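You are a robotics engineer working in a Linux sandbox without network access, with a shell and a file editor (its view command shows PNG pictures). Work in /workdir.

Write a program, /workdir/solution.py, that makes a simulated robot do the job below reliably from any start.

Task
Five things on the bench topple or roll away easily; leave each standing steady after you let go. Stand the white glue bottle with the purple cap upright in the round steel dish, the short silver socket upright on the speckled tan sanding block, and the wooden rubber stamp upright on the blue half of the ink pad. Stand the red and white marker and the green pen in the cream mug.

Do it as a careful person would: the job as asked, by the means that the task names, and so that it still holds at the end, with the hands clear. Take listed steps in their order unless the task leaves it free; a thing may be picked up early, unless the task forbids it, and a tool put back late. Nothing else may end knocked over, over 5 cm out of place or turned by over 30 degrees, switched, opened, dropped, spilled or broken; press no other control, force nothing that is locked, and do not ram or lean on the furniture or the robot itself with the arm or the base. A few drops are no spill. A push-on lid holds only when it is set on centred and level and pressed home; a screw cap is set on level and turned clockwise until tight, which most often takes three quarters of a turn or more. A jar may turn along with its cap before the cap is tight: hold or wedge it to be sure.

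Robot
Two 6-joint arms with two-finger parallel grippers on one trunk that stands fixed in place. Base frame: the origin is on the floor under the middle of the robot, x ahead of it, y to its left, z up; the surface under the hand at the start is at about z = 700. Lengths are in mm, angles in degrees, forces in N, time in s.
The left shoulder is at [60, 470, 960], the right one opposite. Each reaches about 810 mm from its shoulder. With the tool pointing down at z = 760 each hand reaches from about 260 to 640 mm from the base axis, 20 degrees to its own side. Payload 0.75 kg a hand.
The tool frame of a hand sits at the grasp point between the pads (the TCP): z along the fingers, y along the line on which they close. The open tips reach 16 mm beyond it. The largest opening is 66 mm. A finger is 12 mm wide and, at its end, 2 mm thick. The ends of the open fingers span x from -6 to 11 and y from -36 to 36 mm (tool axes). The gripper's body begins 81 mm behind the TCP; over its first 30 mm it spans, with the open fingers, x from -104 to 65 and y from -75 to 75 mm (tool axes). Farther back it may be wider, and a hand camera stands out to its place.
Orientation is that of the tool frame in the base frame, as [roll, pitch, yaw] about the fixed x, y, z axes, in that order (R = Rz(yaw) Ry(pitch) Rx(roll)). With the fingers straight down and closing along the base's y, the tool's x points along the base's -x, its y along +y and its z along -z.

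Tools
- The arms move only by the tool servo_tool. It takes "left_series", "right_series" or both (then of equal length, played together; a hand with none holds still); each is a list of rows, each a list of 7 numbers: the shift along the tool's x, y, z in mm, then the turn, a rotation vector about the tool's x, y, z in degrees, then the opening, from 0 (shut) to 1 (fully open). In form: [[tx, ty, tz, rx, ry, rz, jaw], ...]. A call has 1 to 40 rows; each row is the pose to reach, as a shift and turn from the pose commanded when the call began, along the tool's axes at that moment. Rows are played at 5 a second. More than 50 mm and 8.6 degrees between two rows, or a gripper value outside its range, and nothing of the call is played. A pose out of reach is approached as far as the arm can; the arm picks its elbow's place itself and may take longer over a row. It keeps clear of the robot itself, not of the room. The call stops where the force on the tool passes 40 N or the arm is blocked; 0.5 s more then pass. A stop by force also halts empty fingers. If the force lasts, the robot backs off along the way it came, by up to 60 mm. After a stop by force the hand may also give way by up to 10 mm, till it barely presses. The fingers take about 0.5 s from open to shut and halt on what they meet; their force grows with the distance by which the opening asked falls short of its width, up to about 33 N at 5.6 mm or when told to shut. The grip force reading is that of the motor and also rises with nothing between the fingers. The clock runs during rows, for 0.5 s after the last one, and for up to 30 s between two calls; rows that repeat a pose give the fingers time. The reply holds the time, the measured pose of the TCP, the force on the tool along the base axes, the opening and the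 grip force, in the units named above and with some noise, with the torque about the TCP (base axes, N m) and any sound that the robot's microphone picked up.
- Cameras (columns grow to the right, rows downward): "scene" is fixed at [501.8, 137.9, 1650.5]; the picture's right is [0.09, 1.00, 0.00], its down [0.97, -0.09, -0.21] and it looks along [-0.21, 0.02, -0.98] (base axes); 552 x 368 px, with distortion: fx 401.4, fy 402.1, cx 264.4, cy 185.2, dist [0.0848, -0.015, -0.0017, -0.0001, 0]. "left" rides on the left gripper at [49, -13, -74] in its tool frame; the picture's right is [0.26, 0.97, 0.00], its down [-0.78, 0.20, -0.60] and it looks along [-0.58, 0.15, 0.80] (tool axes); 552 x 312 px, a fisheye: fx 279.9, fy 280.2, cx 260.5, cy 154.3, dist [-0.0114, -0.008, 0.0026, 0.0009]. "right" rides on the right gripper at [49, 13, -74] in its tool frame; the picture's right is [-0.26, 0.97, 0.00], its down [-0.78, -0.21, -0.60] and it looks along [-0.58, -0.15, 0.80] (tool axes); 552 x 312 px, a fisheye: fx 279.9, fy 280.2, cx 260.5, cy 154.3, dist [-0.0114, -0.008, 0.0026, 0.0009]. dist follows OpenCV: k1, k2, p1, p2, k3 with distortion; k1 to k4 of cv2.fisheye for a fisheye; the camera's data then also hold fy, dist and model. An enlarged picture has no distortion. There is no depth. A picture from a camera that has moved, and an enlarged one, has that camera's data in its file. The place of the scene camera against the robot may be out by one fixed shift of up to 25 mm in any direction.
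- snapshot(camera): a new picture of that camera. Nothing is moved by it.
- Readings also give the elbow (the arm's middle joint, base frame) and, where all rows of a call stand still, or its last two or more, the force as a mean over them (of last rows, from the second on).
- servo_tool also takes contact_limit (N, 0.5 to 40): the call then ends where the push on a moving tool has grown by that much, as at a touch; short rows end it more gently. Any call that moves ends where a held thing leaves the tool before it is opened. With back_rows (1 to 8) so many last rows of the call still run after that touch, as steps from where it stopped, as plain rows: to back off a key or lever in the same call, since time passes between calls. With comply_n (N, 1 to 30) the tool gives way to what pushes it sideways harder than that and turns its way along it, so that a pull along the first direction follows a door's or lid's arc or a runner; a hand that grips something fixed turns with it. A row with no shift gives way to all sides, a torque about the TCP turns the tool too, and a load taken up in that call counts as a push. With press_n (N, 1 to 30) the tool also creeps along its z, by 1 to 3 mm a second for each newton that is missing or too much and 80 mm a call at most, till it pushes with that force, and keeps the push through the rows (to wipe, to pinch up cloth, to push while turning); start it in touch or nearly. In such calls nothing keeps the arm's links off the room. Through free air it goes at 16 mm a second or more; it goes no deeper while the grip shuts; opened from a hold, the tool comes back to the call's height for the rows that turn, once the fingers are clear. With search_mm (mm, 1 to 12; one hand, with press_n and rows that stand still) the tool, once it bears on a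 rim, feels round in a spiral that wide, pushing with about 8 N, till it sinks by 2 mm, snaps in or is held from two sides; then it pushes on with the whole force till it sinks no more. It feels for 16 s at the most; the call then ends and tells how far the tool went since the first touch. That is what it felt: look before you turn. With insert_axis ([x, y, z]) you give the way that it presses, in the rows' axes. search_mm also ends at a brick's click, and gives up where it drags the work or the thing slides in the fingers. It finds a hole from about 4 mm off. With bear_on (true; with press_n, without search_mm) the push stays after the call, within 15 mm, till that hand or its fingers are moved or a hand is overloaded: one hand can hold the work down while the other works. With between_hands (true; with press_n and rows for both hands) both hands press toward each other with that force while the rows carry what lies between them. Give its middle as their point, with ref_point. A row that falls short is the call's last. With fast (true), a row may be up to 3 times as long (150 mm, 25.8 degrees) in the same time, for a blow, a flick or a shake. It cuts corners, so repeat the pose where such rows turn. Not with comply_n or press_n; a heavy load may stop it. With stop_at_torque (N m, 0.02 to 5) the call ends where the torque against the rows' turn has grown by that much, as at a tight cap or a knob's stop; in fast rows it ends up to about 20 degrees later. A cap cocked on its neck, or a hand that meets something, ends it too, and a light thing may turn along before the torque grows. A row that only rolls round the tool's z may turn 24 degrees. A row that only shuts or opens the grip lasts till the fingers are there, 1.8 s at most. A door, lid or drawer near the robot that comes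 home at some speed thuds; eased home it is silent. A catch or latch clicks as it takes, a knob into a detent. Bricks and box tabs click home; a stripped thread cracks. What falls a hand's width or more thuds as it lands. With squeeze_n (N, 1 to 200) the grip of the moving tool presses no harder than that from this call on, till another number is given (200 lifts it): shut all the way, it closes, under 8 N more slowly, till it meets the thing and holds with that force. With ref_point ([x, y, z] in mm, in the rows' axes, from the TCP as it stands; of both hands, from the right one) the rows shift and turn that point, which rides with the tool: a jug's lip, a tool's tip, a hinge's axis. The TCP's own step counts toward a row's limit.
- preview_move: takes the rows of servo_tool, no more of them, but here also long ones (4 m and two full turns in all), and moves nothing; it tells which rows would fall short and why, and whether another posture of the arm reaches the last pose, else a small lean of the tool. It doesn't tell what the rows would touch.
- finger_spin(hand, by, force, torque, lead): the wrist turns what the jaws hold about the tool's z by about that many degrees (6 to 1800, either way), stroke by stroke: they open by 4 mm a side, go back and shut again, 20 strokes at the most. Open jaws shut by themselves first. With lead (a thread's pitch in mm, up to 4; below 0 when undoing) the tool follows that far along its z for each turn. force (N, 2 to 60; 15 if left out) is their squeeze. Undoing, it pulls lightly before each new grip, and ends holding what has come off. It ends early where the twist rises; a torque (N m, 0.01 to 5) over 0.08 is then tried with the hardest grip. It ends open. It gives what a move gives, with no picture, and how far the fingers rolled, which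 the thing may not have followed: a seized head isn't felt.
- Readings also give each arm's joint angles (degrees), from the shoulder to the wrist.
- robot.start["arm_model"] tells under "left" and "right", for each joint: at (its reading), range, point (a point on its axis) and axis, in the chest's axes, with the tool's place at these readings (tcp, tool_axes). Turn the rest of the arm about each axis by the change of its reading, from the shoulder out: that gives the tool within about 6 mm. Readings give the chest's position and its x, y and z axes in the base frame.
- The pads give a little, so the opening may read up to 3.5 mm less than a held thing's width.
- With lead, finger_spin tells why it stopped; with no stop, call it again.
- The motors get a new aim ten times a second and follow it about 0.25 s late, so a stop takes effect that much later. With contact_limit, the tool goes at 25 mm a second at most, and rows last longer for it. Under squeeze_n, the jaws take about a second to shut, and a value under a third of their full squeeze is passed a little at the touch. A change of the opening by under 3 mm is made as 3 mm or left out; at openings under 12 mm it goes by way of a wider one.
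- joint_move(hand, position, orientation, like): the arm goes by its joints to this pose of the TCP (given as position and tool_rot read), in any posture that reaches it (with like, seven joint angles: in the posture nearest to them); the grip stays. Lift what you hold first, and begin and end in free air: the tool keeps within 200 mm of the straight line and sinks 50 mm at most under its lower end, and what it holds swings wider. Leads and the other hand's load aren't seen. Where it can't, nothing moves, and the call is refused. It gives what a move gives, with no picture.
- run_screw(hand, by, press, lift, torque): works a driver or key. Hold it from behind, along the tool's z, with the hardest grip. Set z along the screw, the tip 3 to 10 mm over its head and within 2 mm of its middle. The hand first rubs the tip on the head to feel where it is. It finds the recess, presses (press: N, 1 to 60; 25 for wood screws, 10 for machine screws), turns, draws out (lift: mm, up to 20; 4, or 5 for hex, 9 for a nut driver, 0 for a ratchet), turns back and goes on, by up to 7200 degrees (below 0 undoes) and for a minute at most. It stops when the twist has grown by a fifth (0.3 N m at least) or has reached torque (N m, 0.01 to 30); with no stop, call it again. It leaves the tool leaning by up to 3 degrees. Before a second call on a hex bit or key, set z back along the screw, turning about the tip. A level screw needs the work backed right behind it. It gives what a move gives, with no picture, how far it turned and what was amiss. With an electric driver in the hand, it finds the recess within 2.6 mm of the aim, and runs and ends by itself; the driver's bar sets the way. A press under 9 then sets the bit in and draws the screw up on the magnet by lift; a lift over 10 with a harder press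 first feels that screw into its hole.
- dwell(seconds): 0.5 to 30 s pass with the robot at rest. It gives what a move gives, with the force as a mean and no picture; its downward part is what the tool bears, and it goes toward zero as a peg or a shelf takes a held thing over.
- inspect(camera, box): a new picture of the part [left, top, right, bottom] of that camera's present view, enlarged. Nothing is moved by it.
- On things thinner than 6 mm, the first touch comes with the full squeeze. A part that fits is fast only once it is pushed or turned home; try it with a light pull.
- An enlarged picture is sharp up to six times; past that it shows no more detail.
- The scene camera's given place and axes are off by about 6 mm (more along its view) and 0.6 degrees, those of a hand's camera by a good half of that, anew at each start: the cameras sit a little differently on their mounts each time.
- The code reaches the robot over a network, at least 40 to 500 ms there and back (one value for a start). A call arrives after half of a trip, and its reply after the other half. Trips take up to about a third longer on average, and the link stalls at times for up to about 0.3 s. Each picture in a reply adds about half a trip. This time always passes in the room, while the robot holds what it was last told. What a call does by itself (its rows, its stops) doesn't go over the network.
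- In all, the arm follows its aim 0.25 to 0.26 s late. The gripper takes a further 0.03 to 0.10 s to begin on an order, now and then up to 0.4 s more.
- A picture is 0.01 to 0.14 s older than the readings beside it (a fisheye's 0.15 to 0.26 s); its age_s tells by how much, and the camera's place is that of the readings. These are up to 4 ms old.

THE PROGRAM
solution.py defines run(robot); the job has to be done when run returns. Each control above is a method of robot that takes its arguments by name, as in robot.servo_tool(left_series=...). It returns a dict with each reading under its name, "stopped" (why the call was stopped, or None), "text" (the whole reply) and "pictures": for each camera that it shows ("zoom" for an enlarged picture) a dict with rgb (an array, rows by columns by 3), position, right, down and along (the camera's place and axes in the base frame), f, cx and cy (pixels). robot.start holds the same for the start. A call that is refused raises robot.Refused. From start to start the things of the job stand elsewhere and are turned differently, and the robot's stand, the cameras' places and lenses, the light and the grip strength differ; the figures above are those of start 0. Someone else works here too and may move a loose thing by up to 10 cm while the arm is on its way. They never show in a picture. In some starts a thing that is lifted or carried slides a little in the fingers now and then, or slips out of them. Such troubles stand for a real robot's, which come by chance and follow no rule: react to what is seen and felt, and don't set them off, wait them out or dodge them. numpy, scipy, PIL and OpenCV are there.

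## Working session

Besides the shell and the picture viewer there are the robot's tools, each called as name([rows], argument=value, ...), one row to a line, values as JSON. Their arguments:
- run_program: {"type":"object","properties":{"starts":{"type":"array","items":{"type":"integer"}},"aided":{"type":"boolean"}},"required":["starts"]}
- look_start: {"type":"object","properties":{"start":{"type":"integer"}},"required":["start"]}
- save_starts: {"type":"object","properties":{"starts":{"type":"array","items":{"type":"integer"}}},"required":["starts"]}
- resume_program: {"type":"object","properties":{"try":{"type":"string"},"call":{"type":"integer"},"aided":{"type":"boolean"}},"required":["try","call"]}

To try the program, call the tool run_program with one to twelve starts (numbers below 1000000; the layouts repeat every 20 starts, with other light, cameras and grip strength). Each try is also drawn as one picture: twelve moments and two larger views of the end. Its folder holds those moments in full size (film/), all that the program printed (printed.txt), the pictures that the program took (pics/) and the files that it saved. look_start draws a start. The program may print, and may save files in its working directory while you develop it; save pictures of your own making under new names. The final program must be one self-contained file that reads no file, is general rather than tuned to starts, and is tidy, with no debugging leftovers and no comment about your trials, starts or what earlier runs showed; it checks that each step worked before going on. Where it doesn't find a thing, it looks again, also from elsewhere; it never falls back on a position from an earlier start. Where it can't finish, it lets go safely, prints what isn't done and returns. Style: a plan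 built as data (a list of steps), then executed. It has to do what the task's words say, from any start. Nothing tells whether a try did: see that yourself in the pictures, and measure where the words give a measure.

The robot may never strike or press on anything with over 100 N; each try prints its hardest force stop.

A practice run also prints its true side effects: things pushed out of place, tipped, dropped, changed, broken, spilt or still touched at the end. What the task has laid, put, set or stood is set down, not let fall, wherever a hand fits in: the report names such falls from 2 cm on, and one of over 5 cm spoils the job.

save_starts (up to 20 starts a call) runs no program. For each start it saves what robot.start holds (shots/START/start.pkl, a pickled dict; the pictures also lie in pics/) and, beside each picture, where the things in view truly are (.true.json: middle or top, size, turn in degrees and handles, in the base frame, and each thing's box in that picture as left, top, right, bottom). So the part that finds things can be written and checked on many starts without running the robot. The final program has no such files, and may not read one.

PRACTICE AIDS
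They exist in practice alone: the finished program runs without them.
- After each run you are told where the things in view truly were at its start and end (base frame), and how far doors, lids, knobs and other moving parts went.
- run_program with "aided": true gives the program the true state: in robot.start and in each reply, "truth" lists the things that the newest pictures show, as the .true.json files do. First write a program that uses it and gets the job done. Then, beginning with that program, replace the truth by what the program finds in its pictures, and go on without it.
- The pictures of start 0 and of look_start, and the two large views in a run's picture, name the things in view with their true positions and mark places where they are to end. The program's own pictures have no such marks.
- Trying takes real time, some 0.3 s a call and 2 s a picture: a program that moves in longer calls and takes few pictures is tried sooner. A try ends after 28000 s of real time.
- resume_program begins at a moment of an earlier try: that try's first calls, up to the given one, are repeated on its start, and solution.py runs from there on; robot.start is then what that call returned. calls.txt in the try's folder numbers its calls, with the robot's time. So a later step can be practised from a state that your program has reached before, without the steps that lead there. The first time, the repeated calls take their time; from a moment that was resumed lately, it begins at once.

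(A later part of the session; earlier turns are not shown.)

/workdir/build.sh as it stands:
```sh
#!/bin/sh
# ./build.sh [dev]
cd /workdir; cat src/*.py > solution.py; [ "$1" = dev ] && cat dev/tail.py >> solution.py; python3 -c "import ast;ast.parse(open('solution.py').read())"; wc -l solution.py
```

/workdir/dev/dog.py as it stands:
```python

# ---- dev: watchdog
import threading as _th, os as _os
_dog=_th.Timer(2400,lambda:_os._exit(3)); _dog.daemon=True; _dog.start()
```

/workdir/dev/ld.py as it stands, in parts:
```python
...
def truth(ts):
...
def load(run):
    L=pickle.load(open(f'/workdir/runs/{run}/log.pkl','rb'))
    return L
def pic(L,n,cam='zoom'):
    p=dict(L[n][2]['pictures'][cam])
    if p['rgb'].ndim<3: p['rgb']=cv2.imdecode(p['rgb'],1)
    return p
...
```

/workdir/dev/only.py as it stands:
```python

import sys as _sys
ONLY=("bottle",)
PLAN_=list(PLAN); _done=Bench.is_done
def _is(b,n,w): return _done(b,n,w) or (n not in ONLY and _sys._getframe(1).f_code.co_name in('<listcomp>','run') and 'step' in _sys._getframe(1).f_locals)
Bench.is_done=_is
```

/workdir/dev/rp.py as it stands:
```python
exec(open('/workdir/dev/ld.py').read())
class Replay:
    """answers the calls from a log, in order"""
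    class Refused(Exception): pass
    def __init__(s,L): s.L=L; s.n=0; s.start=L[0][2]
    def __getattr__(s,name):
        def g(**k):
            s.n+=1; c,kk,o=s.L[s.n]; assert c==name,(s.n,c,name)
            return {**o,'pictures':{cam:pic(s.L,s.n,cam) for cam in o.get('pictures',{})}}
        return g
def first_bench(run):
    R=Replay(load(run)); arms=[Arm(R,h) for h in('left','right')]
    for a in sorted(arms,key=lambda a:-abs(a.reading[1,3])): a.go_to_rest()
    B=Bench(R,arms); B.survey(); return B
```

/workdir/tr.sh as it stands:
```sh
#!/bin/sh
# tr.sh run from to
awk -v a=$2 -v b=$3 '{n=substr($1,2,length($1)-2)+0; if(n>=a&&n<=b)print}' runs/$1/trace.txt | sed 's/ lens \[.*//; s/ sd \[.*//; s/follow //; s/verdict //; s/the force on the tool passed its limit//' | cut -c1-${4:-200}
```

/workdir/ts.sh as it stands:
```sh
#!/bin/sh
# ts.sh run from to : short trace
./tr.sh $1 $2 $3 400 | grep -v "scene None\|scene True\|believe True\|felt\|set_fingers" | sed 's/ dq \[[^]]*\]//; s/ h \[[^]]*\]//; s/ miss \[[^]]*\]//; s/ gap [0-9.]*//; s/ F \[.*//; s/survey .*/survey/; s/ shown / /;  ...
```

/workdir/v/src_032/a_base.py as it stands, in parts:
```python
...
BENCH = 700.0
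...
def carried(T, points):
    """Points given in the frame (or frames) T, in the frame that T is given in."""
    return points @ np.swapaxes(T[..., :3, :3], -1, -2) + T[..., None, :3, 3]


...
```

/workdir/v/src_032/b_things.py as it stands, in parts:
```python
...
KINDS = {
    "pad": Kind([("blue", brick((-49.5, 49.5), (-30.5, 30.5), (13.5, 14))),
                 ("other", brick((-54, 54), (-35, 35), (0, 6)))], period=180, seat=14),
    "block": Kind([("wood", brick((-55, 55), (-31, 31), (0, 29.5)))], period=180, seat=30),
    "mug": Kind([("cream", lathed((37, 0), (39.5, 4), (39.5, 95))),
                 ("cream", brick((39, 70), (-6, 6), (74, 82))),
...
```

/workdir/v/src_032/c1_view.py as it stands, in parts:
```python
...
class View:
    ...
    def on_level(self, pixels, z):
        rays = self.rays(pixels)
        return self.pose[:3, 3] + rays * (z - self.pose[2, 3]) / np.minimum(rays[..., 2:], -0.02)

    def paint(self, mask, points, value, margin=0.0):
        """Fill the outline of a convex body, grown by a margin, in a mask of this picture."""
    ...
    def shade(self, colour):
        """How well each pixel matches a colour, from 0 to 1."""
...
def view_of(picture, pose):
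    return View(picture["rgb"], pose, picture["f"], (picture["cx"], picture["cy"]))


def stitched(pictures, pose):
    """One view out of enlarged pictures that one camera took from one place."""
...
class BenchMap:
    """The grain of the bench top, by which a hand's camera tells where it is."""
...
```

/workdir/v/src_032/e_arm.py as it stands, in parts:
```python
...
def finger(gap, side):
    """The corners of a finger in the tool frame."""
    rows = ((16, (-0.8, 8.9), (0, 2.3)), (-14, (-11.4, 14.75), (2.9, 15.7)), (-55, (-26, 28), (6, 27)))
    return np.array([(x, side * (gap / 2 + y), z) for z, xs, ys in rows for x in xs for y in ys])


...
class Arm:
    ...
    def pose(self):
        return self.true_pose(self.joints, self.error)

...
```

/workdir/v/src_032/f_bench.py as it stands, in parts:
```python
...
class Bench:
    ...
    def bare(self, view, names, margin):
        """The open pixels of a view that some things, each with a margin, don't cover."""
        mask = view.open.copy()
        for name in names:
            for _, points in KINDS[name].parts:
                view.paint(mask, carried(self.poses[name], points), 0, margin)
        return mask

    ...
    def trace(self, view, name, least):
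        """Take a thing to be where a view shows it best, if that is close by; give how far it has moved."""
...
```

View /workdir/runs/032_start113/film.png

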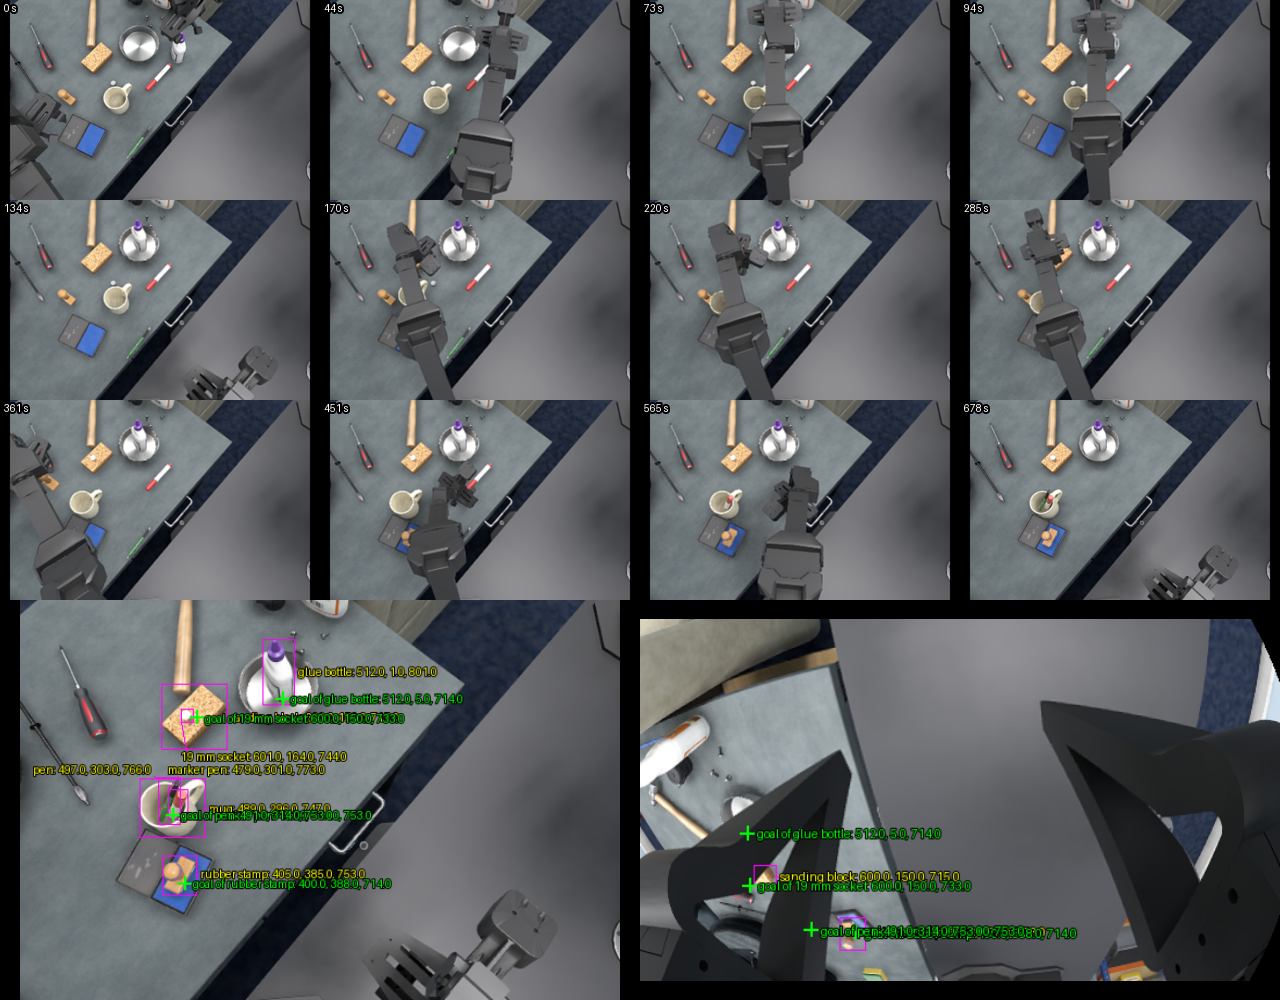

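```bash
cd /workdir; ls runs/032_start113 runs/032_start113/pics | head -30; sed -n 1,140p runs/032_start113/calls.txt | cut -c1-110
```

```text
runs/032_start113:
calls.txt
film
film.png
pics
printed.txt
solution.py

runs/032_start113/pics:
000_left.json
000_left.png
000_right.json
000_right.png
000_scene.json
000_scene.png
003_zoom.json
003_zoom.png
005_zoom.json
005_zoom.png
006_zoom.json
006_zoom.png
007_zoom.json
007_zoom.png
008_zoom.json
008_zoom.png
009_zoom.json
009_zoom.png
010_zoom.json
010_zoom.png
011_zoom.json
1 2.6 s joint_move
2 5.0 s joint_move
3 5.3 s inspect
4 5.8 s inspect
5 6.3 s inspect
6 6.8 s inspect
7 7.3 s inspect
8 7.9 s inspect
9 8.4 s inspect
10 9.0 s inspect
11 32.9 s servo_tool
12 33.3 s inspect
13 35.9 s servo_tool
14 38.8 s servo_tool
15 39.2 s inspect
16 40.4 s inspect
17 44.1 s servo_tool
18 44.5 s inspect
19 45.7 s inspect
20 48.9 s servo_tool
21 49.3 s inspect
22 52.2 s servo_tool
23 52.5 s inspect
24 56.3 s servo_tool
25 58.0 s servo_tool
26 59.9 s servo_tool
27 60.2 s inspect
28 61.3 s inspect
29 64.1 s servo_tool
30 73.0 s servo_tool
31 74.3 s servo_tool
32 74.7 s inspect
33 75.7 s inspect
34 78.0 s servo_tool
35 79.7 s servo_tool
36 80.0 s inspect
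37 83.1 s servo_tool
38 83.5 s inspect
39 85.5 s servo_tool
40 87.0 s servo_tool
41 88.5 s servo_tool
42 89.9 s servo_tool
43 91.4 s servo_tool
44 92.8 s servo_tool
45 94.3 s servo_tool
46 95.7 s servo_tool
47 97.2 s servo_tool
48 98.7 s servo_tool
49 100.2 s servo_tool
50 101.4 s servo_tool
51 104.1 s servo_tool
52 112.9 s servo_tool
53 114.6 s servo_tool
54 116.9 s servo_tool
55 124.8 s servo_tool
56 125.8 s joint_move
57 126.2 s inspect
58 126.7 s inspect
59 127.2 s inspect
60 127.7 s inspect
61 128.2 s inspect
62 128.7 s inspect
63 129.3 s inspect
64 129.8 s inspect
65 134.4 s servo_tool
66 143.4 s servo_tool
67 152.4 s servo_tool
68 161.2 s servo_tool
69 169.3 s servo_tool
70 169.7 s inspect
71 170.5 s inspect
72 173.9 s servo_tool
73 175.6 s servo_tool
74 177.3 s servo_tool
75 178.9 s servo_tool
76 179.2 s inspect
77 180.1 s inspect
78 183.1 s servo_tool
79 186.8 s servo_tool
80 187.2 s inspect
81 189.9 s servo_tool
82 191.6 s servo_tool
83 194.5 s servo_tool
84 194.8 s inspect
85 195.5 s inspect
86 199.5 s servo_tool
87 201.2 s servo_tool
88 204.8 s servo_tool
89 205.3 s inspect
90 206.0 s inspect
91 211.6 s servo_tool
92 220.5 s servo_tool
93 229.4 s servo_tool
94 238.3 s servo_tool
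95 247.1 s servo_tool
96 250.0 s servo_tool
97 252.7 s servo_tool
98 253.0 s inspect
99 253.8 s inspect
100 256.4 s servo_tool
101 256.8 s inspect
102 258.8 s servo_tool
103 260.3 s servo_tool
104 261.7 s servo_tool
105 263.1 s servo_tool
106 264.6 s servo_tool
107 266.0 s servo_tool
108 267.5 s servo_tool
109 269.0 s servo_tool
110 270.4 s servo_tool
111 271.9 s servo_tool
112 273.1 s servo_tool
113 276.2 s servo_tool
114 285.1 s servo_tool
115 293.6 s servo_tool
116 296.1 s servo_tool
117 305.1 s servo_tool
118 313.9 s servo_tool
119 317.2 s servo_tool
120 318.3 s joint_move
121 318.6 s inspect
122 319.1 s inspect
123 319.7 s inspect
124 320.2 s inspect
125 320.7 s inspect
126 321.4 s inspect
127 321.9 s inspect
128 322.5 s inspect
129 326.9 s servo_tool
130 335.9 s servo_tool
131 336.2 s inspect
132 337.2 s inspect
133 340.6 s servo_tool
134 340.9 s inspect
135 341.9 s inspect
136 344.7 s servo_tool
137 345.1 s inspect
138 347.7 s servo_tool
139 348.1 s inspect
140 351.8 s servo_tool
```

```bash
cd /workdir && python3 - <<'E'
import cv2,glob,numpy as np,json
fs=sorted(glob.glob('runs/032_start113/pics/*_zoom.png')); print([f[-12:-9] for f in fs][18:45])
E
./build.sh dev && cat dev/only.py dev/dog.py >> solution.py && echo 'ONLY=("bottle","socket")' >> solution.py
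```

```text
['041', '045', '048', '072', '073', '074', '075', '076', '077', '078', '079', '089', '090', '096', '097', '101', '106', '107', '112', '113', '124', '125', '127', '150', '151', '152', '153']
1882 solution.py
```

run_program(starts=[113], aided=true)

```text
start 113: the program ran to its end; ended at 310 s after 122 calls; force stops 0; side effects: none; picture: runs/033_start113/film.png
truly, at the start (base frame, mm): glue bottle middle [378.0, -66.0, 787.0], turned -37.0 degrees; screw dish top [512.0, 5.0, 714.0], turned 1.0 degrees; 19 mm socket middle [486.0, 183.0, 714.0], turned -97.0 degrees; sanding block middle [600.0, 150.0, 715.0], turned -90.0 degrees; rubber stamp middle [575.0, 336.0, 739.0], turned 4.0 degrees; ink pad top [400.0, 388.0, 714.0], turned -74.0 degrees; marker pen middle [375.0, 51.0, 709.0], turned 90.0 degrees; mug middle [418.0, 210.0, 747.0], turned -88.0 degrees; pen middle [264.0, 281.0, 705.0], turned -86.0 degrees; steel parts dish middle [512.0, 5.0, 721.0], turned 1.0 degrees; ink pad middle [435.0, 398.0, 708.0], turned -74.0 degrees; spare plate screw middle [544.0, -92.0, 704.0], turned -70.0 degrees; spray bottle middle [580.0, -210.0, 835.0], turned 10.0 degrees; spare plate screw middle [528.0, -154.0, 704.0], turned 170.0 degrees; spare plate screw middle [574.0, -108.0, 704.0], turned 40.0 degrees; parts drawer middle [417.0, 80.0, 591.0], slid to 0.0 (shut 0.0, open 330.0)
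truly, at the end (base frame, mm): glue bottle middle [511.0, 4.0, 801.0], turned -28.0 degrees; screw dish top [512.0, 5.0, 714.0], turned 1.0 degrees; 19 mm socket middle [599.0, 163.0, 744.0], turned 53.0 degrees; sanding block middle [600.0, 150.0, 715.0], turned -90.0 degrees; rubber stamp middle [575.0, 336.0, 739.0], turned 4.0 degrees; ink pad top [400.0, 388.0, 714.0], turned -74.0 degrees; marker pen middle [375.0, 51.0, 709.0], turned 90.0 degrees; mug middle [345.0, 253.0, 747.0], turned -85.0 degrees; pen middle [264.0, 281.0, 705.0], turned -86.0 degrees
truly, parts that move: parts drawer slides from 0 (shut) to 330 (open) mm: 0 at the start, 0 to 0 on the way, 0 at the end; spare castor wheel turns from 0 (shut) to 360 (open) degrees: -0 at the start, -0 to -0 on the way, -0 at the end; spray bottle trigger turns from 0 (shut) to 20 (open) degrees: -0 at the start, -0 to -0 on the way, -0 at the end
done: all five things stand in their places
calls 122 time 306.0 real 467
```

```bash
cd /workdir && cp v/solution_032.py solution.py; ./ts.sh 033_start113 64 100 130 | cut -c1-1800; grep -h "plan_move\|TRUTH" runs/033_start113/trace.txt; python3 - <<'E'
import cv2,glob,numpy as np,json
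fs=sorted(glob.glob('runs/032_start113/pics/*_zoom.png'))
print(open(fs[30][:-3]+'json').read()[:600])
ims=[]
for f in fs:
    n=int(f[-12:-9])
    if n in (76,89,90,96,97,101,106,107,112,113,124,125):
        im=cv2.resize(cv2.imread(f),(480,320)); cv2.putText(im,str(n),(5,20),0,0.7,(0,255,255),2); ims.append(im)
cv2.imwrite('v/m.png',np.vstack([np.hstack(ims[i:i+3]) for i in range(0,12,3)]))
E
```

```text
[64] spot socket 0.12 0.36 [497 28 728] z1.00;[64] survey;[64] plan_move socket->block left cost 5.0 tilt 14>14 q [-34 59 60 -1 72 152] [-32 61 50 7 54 0];[69] TRUTH mug [418 210 747] -> [345 253 747] tilt 0;[69] l p40 at [509 178 816];[70] socket hand True 0.92 1.00 d [0.4 -0.1 0.0];[72] l p12 at [498 182 771];[73] socket hand True 0.93 1.00 d [0.2 0.0 0.0];[75] l p12 at [492 179 746];[76] socket hand True 0.87 1.00 d [-0.0 -0.0 0.0];[77] l p12 at [486 179 724];[78] socket hand None 0.46 1.00 d [0.4 0.0 0.0];[79] spot socket 0.27 1.00 [468 33 728] z1.00;[79] spot socket 0.26 0.95 [509 209 714] z1.00;[82] l p12 touch at [483 180 737];[85] l p28 at [481 180 840];[90] l p28 at [607 159 789];[91] block hand True 0.88 0.78 d [0.3 0.0 0.0];[93] l p12 at [605 160 777];[94] block hand True 0.88 0.74 d [0.0 0.0 0.0];
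[10] plan_move bottle->dish left cost 1.0 tilt 34>34 q [-59 42 73 -1 31 2] [-46 46 63 -0 37 0]
[64] plan_move socket->block left cost 5.0 tilt 14>14 q [-34 59 60 -1 72 152] [-32 61 50 7 54 0]
[69] TRUTH mug [418 210 747] -> [345 253 747] tilt 0
{"position": [160.7, 318.9, 1625.0], "right": [-0.7486, -0.663, 0.0], "down": [-0.6391, 0.7217, -0.2658], "along": [0.1762, -0.199, -0.964], "f": 1331.7, "cx": 524.9, "cy": 343.2, "age_s": 0.101}
```

View /workdir/v/m.png

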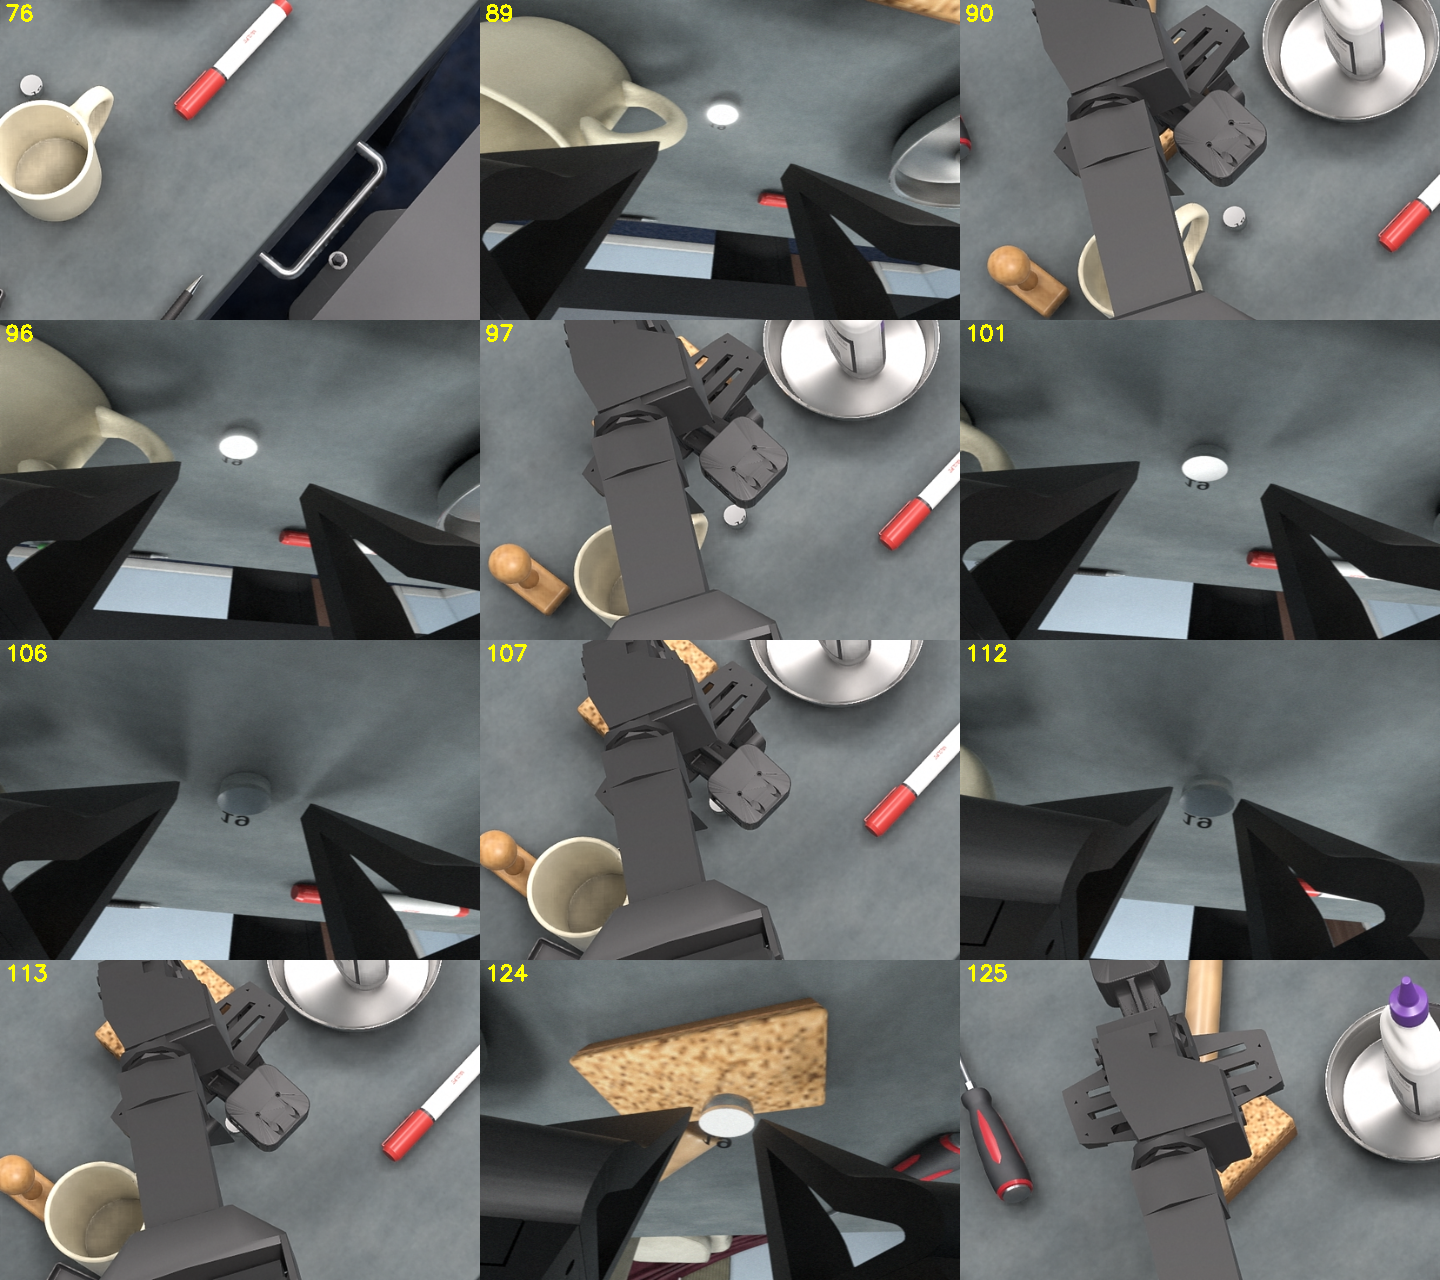

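```bash
cd /workdir && python3 - <<'E'
import glob,re
import numpy as np
for d in sorted(glob.glob('runs/0[0-3]*/trace.txt')):
    run=d.split('/')[1]
    if run[:3] in('027',) or int(run[:3])<8: continue
    step=None; last=None; held=False; L=open(d).read().split('\n'); first=True
    for i,l in enumerate(L):
        m=re.match(r'\[(\d+)\] plan_move (\w+->\w+)',l)
        if m: step=m[2]; held=False
        if 'set_fingers 0.0' in l: held=True
        m=re.match(r'\[(\d+)\] TRUTH (.*?) \[(.*?)\] -> \[(.*?)\]',l)
        if m:
            a,b=(np.array(x.split(),float) for x in m.group(3,4))
            if abs(a[2]-b[2])<2 and 30<np.linalg.norm(a-b)<115 and step:
                n=m[2]; own=step.split('->')[0][:4] in n and not(n=='marker pen' and step.startswith('pen'))
                if own: continue
                nxt=[x for x in L[i:i+60] if 'MOVED' in x or 'EXC' in x or ('verdict '+n.split()[-1]) in x][:3]
                print(run,m[1],step,'held' if held else 'empty',n,a[:2],b[:2],[re.sub(r' d \[.*','',x) for x in nxt])
E
```

```text
009_start10 66 socket->block empty marker pen [ 244. -184.] [ 284. -249.] ['[83] verdict pen scene True score 0.79 shown 0.69', '[93] verdict pen scene True score 0.80 shown 1.00', '[99] verdict pen scene None score 0.00 shown 0.00']
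010_start18 42 socket->block empty mug [375. -75.] [467. -90.] []
015_start15 14 stamp->None empty mug [378.  -7.] [345. -66.] []
019_start15 38 stamp->None empty mug [378.  -7.] [345. -66.] []
020_start53 63 socket->block empty mug [418. 210.] [453. 251.] []
030_start96 32 socket->block held mug [488. 170.] [519. 226.] []
033_start113 69 socket->block empty mug [418. 210.] [345. 253.] []
```

```bash
cd /workdir && cat src/c1_view.py; sed -n 1,60p dev/ld.py
```

```text
# ---------------------------------------------------------------------------------- pictures

# colour: hue, its tolerance, and the saturations between which it fades in, against the bench
COLOURS = {
    "purple": (57, 24, 0.15, 0.40),
    "red": (-3, 24, 0.20, 0.55),
    "green": (-133, 32, 0.12, 0.35),
    "blue": (122, 20, 0.25, 0.55),
    "wood": (-54, 24, 0.14, 0.30),
    "cream": (-64, 32, 0.04, 0.11),
}
BENCH_TINT = np.array([-0.06, 0.0])


def camera_pose(picture):
    left, _, right = np.linalg.svd(np.array([picture["right"], picture["down"], picture["along"]], float).T)
    T = shift(*picture["position"])
    T[:3, :3] = left @ right
    return T


def tint_of(rgb):
    """Log red and log blue over green."""
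    level = np.log(rgb.astype(np.float32) + 10)
    return level[..., ::2] - level[..., 1:2]


def bench_tone(pixels):
    """The tint and the grey level of the bench top, which many of these pixels show."""
    tint, grey = tint_of(pixels), pixels.mean(1)
    plain = (grey > 60) & (grey < 225) & (np.abs(tint - BENCH_TINT).max(1) < 0.13)
    if plain.sum() < 200:
        return BENCH_TINT, 130.0
    return np.median(tint[plain], axis=0), np.median(grey[plain])


class View:
    """A picture without distortion, its camera's pose, and the pixels that the robot leaves open."""

    def __init__(self, rgb, pose, f, centre):
        self.rgb, self.pose, self.f, self.centre = rgb, pose, f, np.array(centre, float)
        self.open = (blur(rgb.max(2), 1.5) > 0).astype(np.uint8)
        self.shades = {}

    def project(self, points):
        local = (points - self.pose[:3, 3]) @ self.pose[:3, :3]
        return local[..., :2] / np.maximum(local[..., 2:], 3.0) * self.f + self.centre

    def depth(self, points):
        return (points - self.pose[:3, 3]) @ self.pose[:3, 2]

    def rays(self, pixels):
        """The directions in which pixels look, each one unit deep."""
        flat = (pixels - self.centre) / self.f
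        return flat @ self.pose[:3, :2].T + self.pose[:3, 2]

    def on_level(self, pixels, z):
        rays = self.rays(pixels)
        return self.pose[:3, 3] + rays * (z - self.pose[2, 3]) / np.minimum(rays[..., 2:], -0.02)

    def paint(self, mask, points, value, margin=0.0):
        """Fill the outline of a convex body, grown by a margin, in a mask of this picture."""
        depth = self.depth(points)
        if depth.max() > 3.0:
            hull = cv2.convexHull(np.clip(self.project(points[depth > 3.0]), -4000, 4000).round().astype(np.int32))
            cv2.fillConvexPoly(mask, hull, value)
            if margin:
                cv2.polylines(mask, [hull], True, value, int(2 * margin * self.f / max(depth.mean(), 40)) + 1)

    def from_above(self, image, low, size, z):
        """An image of this view redrawn on a level, one pixel a millimetre, rows along x."""
        points = grid(low[0] + np.arange(size[0]), low[1] + np.arange(size[1]), [z]).reshape(*size, 3)
        pixels = self.project(points).astype(np.float32)
        return cv2.remap(image, pixels, None, cv2.INTER_LINEAR)

    def shade(self, colour):
        """How well each pixel matches a colour, from 0 to 1."""
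        if not self.shades:
            soft = blur(self.rgb.astype(np.float32), 0.8)
            bench_tint, bench_grey = bench_tone(self.rgb[self.open > 0][::7])
            red, blue = np.moveaxis(tint_of(soft) - bench_tint, 2, 0)
            glare = ramp(soft.max(2), 205, 255)
            hue, saturation = np.degrees(np.arctan2(blue, red)), np.hypot(red, blue) * (1 + glare)
            for name, (middle, tolerance, faint, full) in COLOURS.items():
                off = np.abs((hue - middle + 180) % 360 - 180)
                self.shades[name] = ramp(-off, -tolerance - 10, -tolerance + 6) * ramp(saturation, faint, full)
            self.shades["blue"] *= ramp(soft[..., 2] / bench_grey, 0.6, 0.9)
            self.shades["cream"] *= ramp(-saturation, -0.50, -0.36) * ramp(soft[..., 0] / bench_grey, 0.3, 0.5)
            reach = 5 + 10 * self.f / (self.pose[2, 3] - BENCH)
            violet = ramp(-np.abs(hue), -65, -50) * ramp(saturation, 0.12, 0.18)    # varnish that mirrors the ink
            for name, sheen in ("cream", glare), ("wood", np.maximum(glare, violet)):
                nearby = cv2.dilate(blur(self.shades[name], 2.0), np.ones((int(reach), int(reach))))
                self.shades[name] = np.maximum(self.shades[name], np.minimum(sheen, nearby))
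            self.shades["dark"] = ramp(-soft[..., 1] / bench_grey, -0.95, -0.55)
            self.shades["white"] = (ramp(soft.min(2), 1.1 * bench_grey, min(1.5 * bench_grey, 240))
                                    * np.maximum(ramp(-saturation, -0.25, -0.12), ramp(soft.min(2), 215, 240)))
        return self.shades[colour].astype(np.float32, copy=False)


def view_of(picture, pose):
    return View(picture["rgb"], pose, picture["f"], (picture["cx"], picture["cy"]))


def stitched(pictures, pose):
    """One view out of enlarged pictures that one camera took from one place."""
    f = np.median([picture["f"] for picture in pictures])
    corners = np.vstack([(np.array([(0, 0), p["rgb"].shape[1::-1]]) - (p["cx"], p["cy"])) * f / p["f"]
                         for p in pictures])
    centre, size = -corners.min(0), np.ptp(corners, axis=0).astype(int)
    total = np.zeros((size[1], size[0], 4), np.float32)
    for p in pictures:
        scale = f / p["f"]
        warp = np.c_[scale * np.eye(2), centre - scale * np.array([p["cx"], p["cy"]])]
        weight = np.outer(*(np.minimum(np.hanning(n + 2)[1:-1], 0.2) for n in p["rgb"].shape[:2]))[..., None]
        tile = np.dstack([p["rgb"] * weight, weight]).astype(np.float32)
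        total += cv2.warpAffine(tile, warp, tuple(size))
    rgb = total[..., :3] / np.maximum(total[..., 3:], 1e-12)
    return View(rgb.round().clip(0, 255).astype(np.uint8), pose, f, centre)


class BenchMap:
    """The grain of the bench top, by which a hand's camera tells where it is."""

    LOW, SIZE = np.array([120, -750]), np.array([800, 1500])

    def __init__(self):
        self.total = np.zeros(self.SIZE, np.float32)
        self.weight = np.zeros(self.SIZE, np.float32)

    @staticmethod
    def grain(view, bare, low, size):
        """The fine mottle of the bare bench from above, at an even contrast, and where it is seen."""
        sigma = 0.4 * view.f / (view.pose[2, 3] - BENCH + 40)
        level = np.log(view.from_above(blur(view.rgb.astype(np.float32), sigma), low, size, BENCH) + 6)
        grey = level.mean(2)
        soft = blur(grey, 1.2)
        slope = np.hypot(cv2.Sobel(soft, -1, 1, 0), cv2.Sobel(soft, -1, 0, 1)) / 8
        seen = ((view.from_above(bare, low, size, BENCH) > 0) & (slope < 0.022) & (soft > np.log(50))
                & (soft < np.log(240)) & (np.abs(blur(level - grey[..., None], 1.5)).max(2) < 0.16))
        seen = cv2.erode(seen.astype(np.float32), np.ones((5, 5)))

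        def mean(image, sigma):
            return blur(image * seen, sigma) / (blur(seen, sigma) + 1e-4)

        mottle = mean(grey, 1.0) - mean(grey, 4.0)
        mottle -= mean(mottle, 4.0)
        return np.clip(mottle / (np.sqrt(mean(mottle ** 2, 8.0)) + 0.0005), -2.5, 2.5) * seen, seen

    def add(self, view, bare):
        """Take in a view of the scene camera; give the mask of the bare bench in it."""
        mottle, seen = self.grain(view, bare, self.LOW, self.SIZE)
        self.total += mottle
        self.weight += seen
        return seen.astype(np.uint8)

    def matches(self, view, bare, reach, size):
        """Patches of the bench: where the view puts them, where the map has them, and how alike they are."""
        pixels = np.argwhere(bare[::12, ::12])[:, ::-1] * 12.0
        pixels = pixels[view.rays(pixels)[:, 2] < -0.28 * np.linalg.norm(view.rays(pixels), axis=1)]
        if len(pixels) < 30:
            return np.zeros((0, 5))
        ground = view.on_level(pixels, BENCH)[:, :2]
        low, high = (np.clip(np.percentile(ground, share, axis=0) + pad, self.LOW, self.LOW + self.SIZE).astype(int)
                     for share, pad in ((2, -10), (98, 10)))
        if (high - low).min() <= size:
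            return np.zeros((0, 5))
        mottle, seen = self.grain(view, bare, low, high - low)
        stride = int(max(size / 3, np.sqrt(seen.sum() / 90)))
        found = []
        for i in range(0, len(seen) - size, stride):
            for j in range(0, seen.shape[1] - size, stride):
                patch = np.s_[i:i + size, j:j + size]
                corner = low + (i, j) - self.LOW
                first, last = np.maximum(corner - reach, 0), corner + size + reach
                window = np.s_[first[0]:last[0], first[1]:last[1]]
                weight = self.weight[window]
                if seen[patch].mean() < 0.45 or weight.max() == 0:
                    continue
                shared = cv2.matchTemplate(np.minimum(weight, 1), seen[patch], cv2.TM_CCORR).clip(0.3 * size ** 2)
                alike = cv2.matchTemplate(self.total[window] / np.maximum(weight, 1), mottle[patch], cv2.TM_CCORR)
                place, height = peak(alike / np.sqrt(shared))
                if place is not None:
                    middle = np.argwhere(seen[patch]).mean(0)
                    quality = height / np.sqrt(shared[tuple(place.round().astype(int))])
                    found.append([*(low + (i, j) + middle), *(self.LOW + first + place + middle), quality])
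        found = np.reshape(found, (-1, 5))
        return found[found[:, 4] > 0.22]

    def register(self, view, bare, reach):
        """Move a view to where its grain matches the map; give that twist's covariance, or None."""
        guess, step = view.pose, np.zeros(6)
        for reach, size, tolerance in ((reach, 52, 5.0), (10, 40, 2.0), (5, 32, 1.0)):
            found = self.matches(view, bare, reach, size)
            if len(found) < 6:
                break
            pixels = view.project(np.c_[found[:, :2], np.full(len(found), BENCH)])
            _, agree = cv2.estimateAffine2D(found[:, :2].copy(), found[:, 2:4].copy(),
                                            ransacReprojThreshold=1.5 * tolerance + 0.04 * reach)
            agree = agree[:, 0] > 0

            def misses(step):
                view.pose = nudged(guess, step)
                return view.on_level(pixels, BENCH)[:, :2] - found[:, 2:4]

            def residuals(step):
                weighted = misses(step)[agree] * found[agree, 4:] / (0.25 * tolerance)
                return np.r_[weighted.ravel(), step[:3] / 20, step[3:] / 4]

            for _ in range(3):
                fit = least_squares(residuals, step, loss="soft_l1")
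                step = fit.x
                agree = np.linalg.norm(misses(step), axis=1) < 1.3 * tolerance
            if agree.sum() < 6:
                break
        else:
            if agree.mean() > 0.4:
                return 4 * np.linalg.inv(fit.jac.T @ fit.jac + 1e-4 * np.eye(6))
        view.pose = guess
        return None


def peak(surface):
    """The place of a surface's highest point, between its samples, and its height; None at an edge."""
    i, j = np.unravel_index(surface.argmax(), surface.shape)
    if not (0 < i < len(surface) - 1 and 0 < j < surface.shape[1] - 1):
        return None, surface[i, j]
    before, after = surface[[i - 1, i], [j, j - 1]], surface[[i + 1, i], [j, j + 1]]
    return (i, j) + 0.5 * (after - before) / (2 * surface[i, j] - before - after + 1e-9), surface[i, j]


import pickle,glob,time,sys,os,numpy as np,cv2
sys.path.insert(0,'/workdir')
from mont import mont
np.set_printoptions(suppress=True,linewidth=200,precision=2)
exec(compile(''.join(open(f).read() for f in sorted(glob.glob('/workdir/src/*.py'))),'/workdir/v/all.py','exec'),globals())
open('/workdir/v/all.py','w').write(''.join(open(f).read() for f in sorted(glob.glob('/workdir/src/*.py'))))
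NAMES={'glue bottle':'bottle','19 mm socket':'socket','rubber stamp':'stamp','marker pen':'marker','pen':'pen','mug':'mug','ink pad':'pad','sanding block':'block','screw dish':'dish'}
def truth(ts):
    D={}
    for t in ts:
        n=NAMES.get(t['name'])
        if not n or (n=='pad' and 'top' not in t): continue
        c=np.array(t.get('centre',t.get('top')),float); y=t['yaw']
        if n=='mug': c[:2]-=18.5*np.array([np.cos(np.radians(y)),np.sin(np.radians(y))])
        D[n]=(c,y,t.get('tilt',0))
    return D
def read_pose(o,h):
    T=shift(*o[h+'_position']); T[:3,:3]=Rotation.from_euler('xyz',o[h+'_tool_rot'],degrees=True).as_matrix(); return T
def draw(v,im,kind,pose,col=(0,255,255)):
    for c,pts in kind.parts:
        h=cv2.convexHull((v.project(carried(pose,pts))*16).clip(-1e5,1e5).astype(np.int32)); cv2.polylines(im,[h],True,col,1,cv2.LINE_AA,4)
    for r,z in kind.rings:
        cv2.polylines(im,[(v.project(carried(pose,circle(r,z,40)))*16).clip(-1e5,1e5).astype(np.int32)],True,(0,0,255),1,cv2.LINE_AA,4)
def cropview(v,c,half,n=300):
    u=v.project(c); k=n/(2*half*v.f/v.depth(c))
    return View(cv2.warpAffine(v.rgb,np.c_[k*np.eye(2),n/2-k*u],(n,n),flags=cv2.INTER_CUBIC),v.pose,v.f*k,(v.centre-u)*k+n/2)
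def shot(v,kind,pose,n=300,half=None):
    cl=carried(pose,kind.cloud); c=(cl.min(0)+cl.max(0))/2; u=v.project(cl); half=half or np.ptp(u,axis=0).max()*0.62*v.depth(c)/v.f
    w=cropview(v,v.pose[:3,3]+v.rays((u.min(0)+u.max(0))/2)*v.depth(c),half,n); im=w.rgb[:,:,::-1].copy(); draw(w,im,kind,pose); return im
def yaw_of(T): 
    a=T[:3,0] if T[2,2]>.9 else T[:3,2]
    return np.degrees(np.arctan2(a[1],a[0]))
def load(run):
    L=pickle.load(open(f'/workdir/runs/{run}/log.pkl','rb'))
    return L
def pic(L,n,cam='zoom'):
    p=dict(L[n][2]['pictures'][cam])
    if p['rgb'].ndim<3: p['rgb']=cv2.imdecode(p['rgb'],1)
    return p
def scene_at(L,n,eye=None):
    """stitched view of the run of scene inspects that ends at or before call n"""
    while not (L[n][0]=='inspect' and L[n][1]['camera']=='scene'): n-=1
    ns=[]
    while L[n][0]=='inspect' and L[n][1]['camera']=='scene' and len(ns)<9: ns.append(n); n-=1
    return stitched([pic(L,k) for k in ns],camera_pose(L[0][2]['pictures']['scene']) if eye is None else eye)
```

```bash
cd /workdir && cat > t105.py <<'E'
exec(open('dev/rp.py').read())
def stray(B,view):
    cream=np.uint8(view.shade("cream")>0.5)&B.bare(view,B.poses,8.0)
    cream=cv2.erode(cream,np.ones((5,5)))
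    px=np.argwhere(cream[::3,::3])[:,::-1]*3.
    g=np.clip(view.on_level(px,BENCH)[:,:2]-BenchMap.LOW,0,BenchMap.SIZE-1).astype(int)
    return (B.room[tuple(g.T)]>5).sum()*(3*(view.pose[2,3]-BENCH)/view.f)**2
def views(run):
    B=first_bench(run); L=load(run); st=None
    for n,(c,k,o) in enumerate(L):
        if c!='inspect': st=None if c!='start' else st; continue
        if k['camera']!='scene':
            st=o.get('state')
            if not st: continue
            v=view_of(pic(L,n),st['pose']@st['lens'])
            for side in (-1,1): v.paint(v.open,carried(st['pose'],finger(st['gap'],side)),0,2.0)
        elif st: v=stitched([pic(L,n)],B.eye)
        else: continue
        if st['held']:
            for _,pts in KINDS[st['held']].parts: v.paint(v.open,carried(st['pose']@st['hold'],pts),0,5.0)
        B.poses=st['poses']; yield B,L,n,k['camera'],st,v
if __name__=='__main__':
    run=sys.argv[1]; mug=None; out=[]
    for B,L,n,cam,st,v in views(run):
        for m in range(n,max(n-3,0),-1):
            t=truth(L[m][2].get('truth',[])).get('mug')
            if t: mug=t[0]; break
        if 'mug' not in st['poses']: continue
        off=-1 if mug is None else np.linalg.norm((mug-st['poses']['mug'][:3,3])[:2])
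        print(run,n,cam[0],st['held'],round(stray(B,v)),round(off),round(st['pose'][2,3]),flush=True)
E
(echo 031_start103; echo 033_start113; echo 020_start53; echo 030_start96; echo 019_start15; ls -d runs/026_* runs/022_* runs/021_* | sed 's|runs/||') > v/runs3.txt; time (timeout 420 xargs -a v/runs3.txt -P 2 -n1 env OMP_NUM_THREADS=1 OPENBLAS_NUM_THREADS=1 python3 t105.py > v/stray.txt 2> v/stray.err); wc -l v/stray.txt; cut -d' ' -f1 v/stray.txt | sort -u | wc -l; tail -2 v/stray.err; awk '$5>60' v/stray.txt | sort -k1,1 -k2,2n | awk '{if($1!=p){printf "\n%s: ",$1;p=$1} printf "%s%s=%s(%s) ",$2,$3,$5,$6}' | cut -c1-420
```

```text
2056 v/stray.txt
35

019_start15: 36l=1342(20) 42s=2157(80) 54s=2765(80) 59s=3990(80) 
020_start53: 15l=244(7) 17l=100(7) 26l=109(7) 30l=110(7) 33l=104(7) 65l=2240(47) 67l=1239(47) 68s=1885(47) 70l=368(47) 76l=266(47) 77s=1774(47) 84l=538(47) 85s=1724(47) 88l=480(47) 
021_start55: 11r=179(2) 14r=233(2) 16r=287(2) 19r=277(2) 21r=373(2) 25r=284(2) 106l=97(2) 109l=292(2) 111l=146(2) 114l=78(2) 173l=74(2) 189l=326(2) 
021_start56: 65s=742(11) 119l=437(11) 122l=351(11) 150l=690(11) 152l=359(11) 155l=241(11) 157l=130(11) 
021_start57: 12r=247(22) 30r=487(22) 33r=536(22) 35r=471(22) 
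021_start59: 11r=306(4) 14r=227(4) 16r=218(4) 19r=151(4) 21r=90(4) 61r=69(4) 79r=76(4) 82r=72(4) 107l=2635(4) 110l=288(4) 112l=163(4) 115l=103(4) 120l=68(4) 
021_start60: 16l=160(5) 18l=208(5) 21l=154(5) 23l=74(5) 27l=238(5) 
021_start62: 14r=78(22) 16r=105(22) 19r=73(22) 
021_start63: 12r=77(27) 17r=132(27) 20r=180(27) 22r=229(27) 26r=188(27) 
021_start64: 11r=177(6) 14r=146(6) 16r=101(6) 31r=814(6) 34r=662(6) 36r=497(6) 63l=314(5) 84l=623(5) 88l=474(5) 117l=1789(5) 119l=1038(5) 122l=636(5) 124l=392(5) 128l=89(5) 222l=67(5) 275l=2499(5) 278l=1621(5) 
022_start65: 12r=2632(-1) 15r=2910(-1) 17r=2114(-1) 20r=1566(-1) 22r=973(-1) 26r=691(-1) 30r=615(-1) 34r=522(-1) 83l=3160(-1) 87l=2766(-1) 90l=1642(-1) 121l=364(-1) 123l=131(-1) 140l=65(-1) 167l=1316(-1) 169l=144(-1) 213l=382(-1) 215l=291(-1) 218l=252(-1) 220l=136(-1) 229l=121(-1) 
022_start66: 12r=391(-1) 15r=114(-1) 17r=64(-1) 26r=67(-1) 32r=113(-1) 35r=118(-1) 37r=103(-1) 63l=99(-1) 66l=61(-1) 116l=105(-1) 118l=78(-1) 219l=1164(-1) 221l=591(-1) 
022_start68: 40l=63(-1) 71l=301(-1) 73l=166(-1) 133s=62(-1) 
022_start69: 15r=182(-1) 17r=200(-1) 20r=208(-1) 113l=2977(-1) 116l=799(-1) 118l=440(-1) 121l=241(-1) 123l=143(-1) 127l=142(-1) 204r=1435(-1) 207r=1339(-1) 264l=987(-1) 268l=669(-1) 
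022_start70: 12r=386(-1) 15r=85(-1) 17r=122(-1) 20r=299(-1) 22r=339(-1) 26r=244(-1) 30r=712(-1) 33r=702(-1) 35r=567(-1) 111l=1121(-1) 114l=228(-1) 116l=111(-1) 243r=6210(-1) 247r=5771(-1) 250r=769(-1) 
022_start71: 16r=68(-1) 19r=157(-1) 21r=235(-1) 25r=119(-1) 123l=714(-1) 127l=147(-1) 
022_start72: 15r=64(-1) 17r=61(-1) 20r=106(-1) 
022_start73: 15l=162(-1) 26l=70(-1) 31l=639(-1) 34l=402(-1) 36l=93(-1) 68s=2395(-1) 77s=2459(-1) 84l=666(-1) 85s=105(-1) 87l=555(-1) 134s=240(-1) 167s=199(-1) 180s=284(-1) 226s=259(-1) 231s=254(-1) 241s=253(-1) 245s=298(-1) 
022_start74: 11r=553(-1) 14r=530(-1) 16r=467(-1) 19r=452(-1) 21r=395(-1) 25r=420(-1) 30s=92(-1) 108l=6599(-1) 111l=1516(-1) 113l=788(-1) 116l=427(-1) 118l=247(-1) 122l=275(-1) 237r=1845(-1) 241r=948(-1) 
026_start75: 11r=612(-1) 14r=227(-1) 16r=347(-1) 19r=371(-1) 21r=352(-1) 25r=311(-1) 105l=1528(-1) 108l=1038(-1) 110l=536(-1) 113l=289(-1) 115l=149(-1) 119l=100(-1) 
026_start76: 31l=381(-1) 35l=363(-1) 39l=240(-1) 118l=282(-1) 120l=176(-1) 123l=109(-1) 126l=68(-1) 
026_start77: 10r=396(-1) 
026_start79: 11r=285(-1) 14r=234(-1) 16r=224(-1) 19r=179(-1) 21r=73(-1) 93r=69(-1) 
026_start80: 15l=221(-1) 17l=206(-1) 20l=136(-1) 22l=69(-1) 26l=235(-1) 
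026_start81: 15l=77(-1) 20l=93(-1) 26l=147(-1) 33l=251(-1) 36l=73(-1) 69l=165(-1) 119l=1369(-1) 121l=802(-1) 124l=470(-1) 126l=248(-1) 130l=280(-1) 248l=2755(-1) 251l=1663(-1) 
026_start82: 12r=125(-1) 15r=134(-1) 17r=127(-1) 20r=89(-1) 
026_start83: 16r=93(-1) 19r=133(-1) 
026_start84: 10r=109(-1) 13r=209(-1) 15r=148(-1) 32r=1007(-1) 35r=599(-1) 37r=282(-1) 63l=629(-1) 84l=87(-1) 87l=76(-1) 111l=998(-1) 113l=567(-1) 116l=356(-1) 118l=212(-1) 215l=82(-1) 237l=1107(-1) 240l=765(-1) 
030_start96: 130l=116(5) 158l=79(6) 167l=67(6) 
031_start103: 16r=432(70) 17s=3744(70) 
033_start113: 74s=448(90) 79s=977(90) 84s=902(90) 
real	6m42.050s
user	12m48.674s
sys	0m9.935s
```

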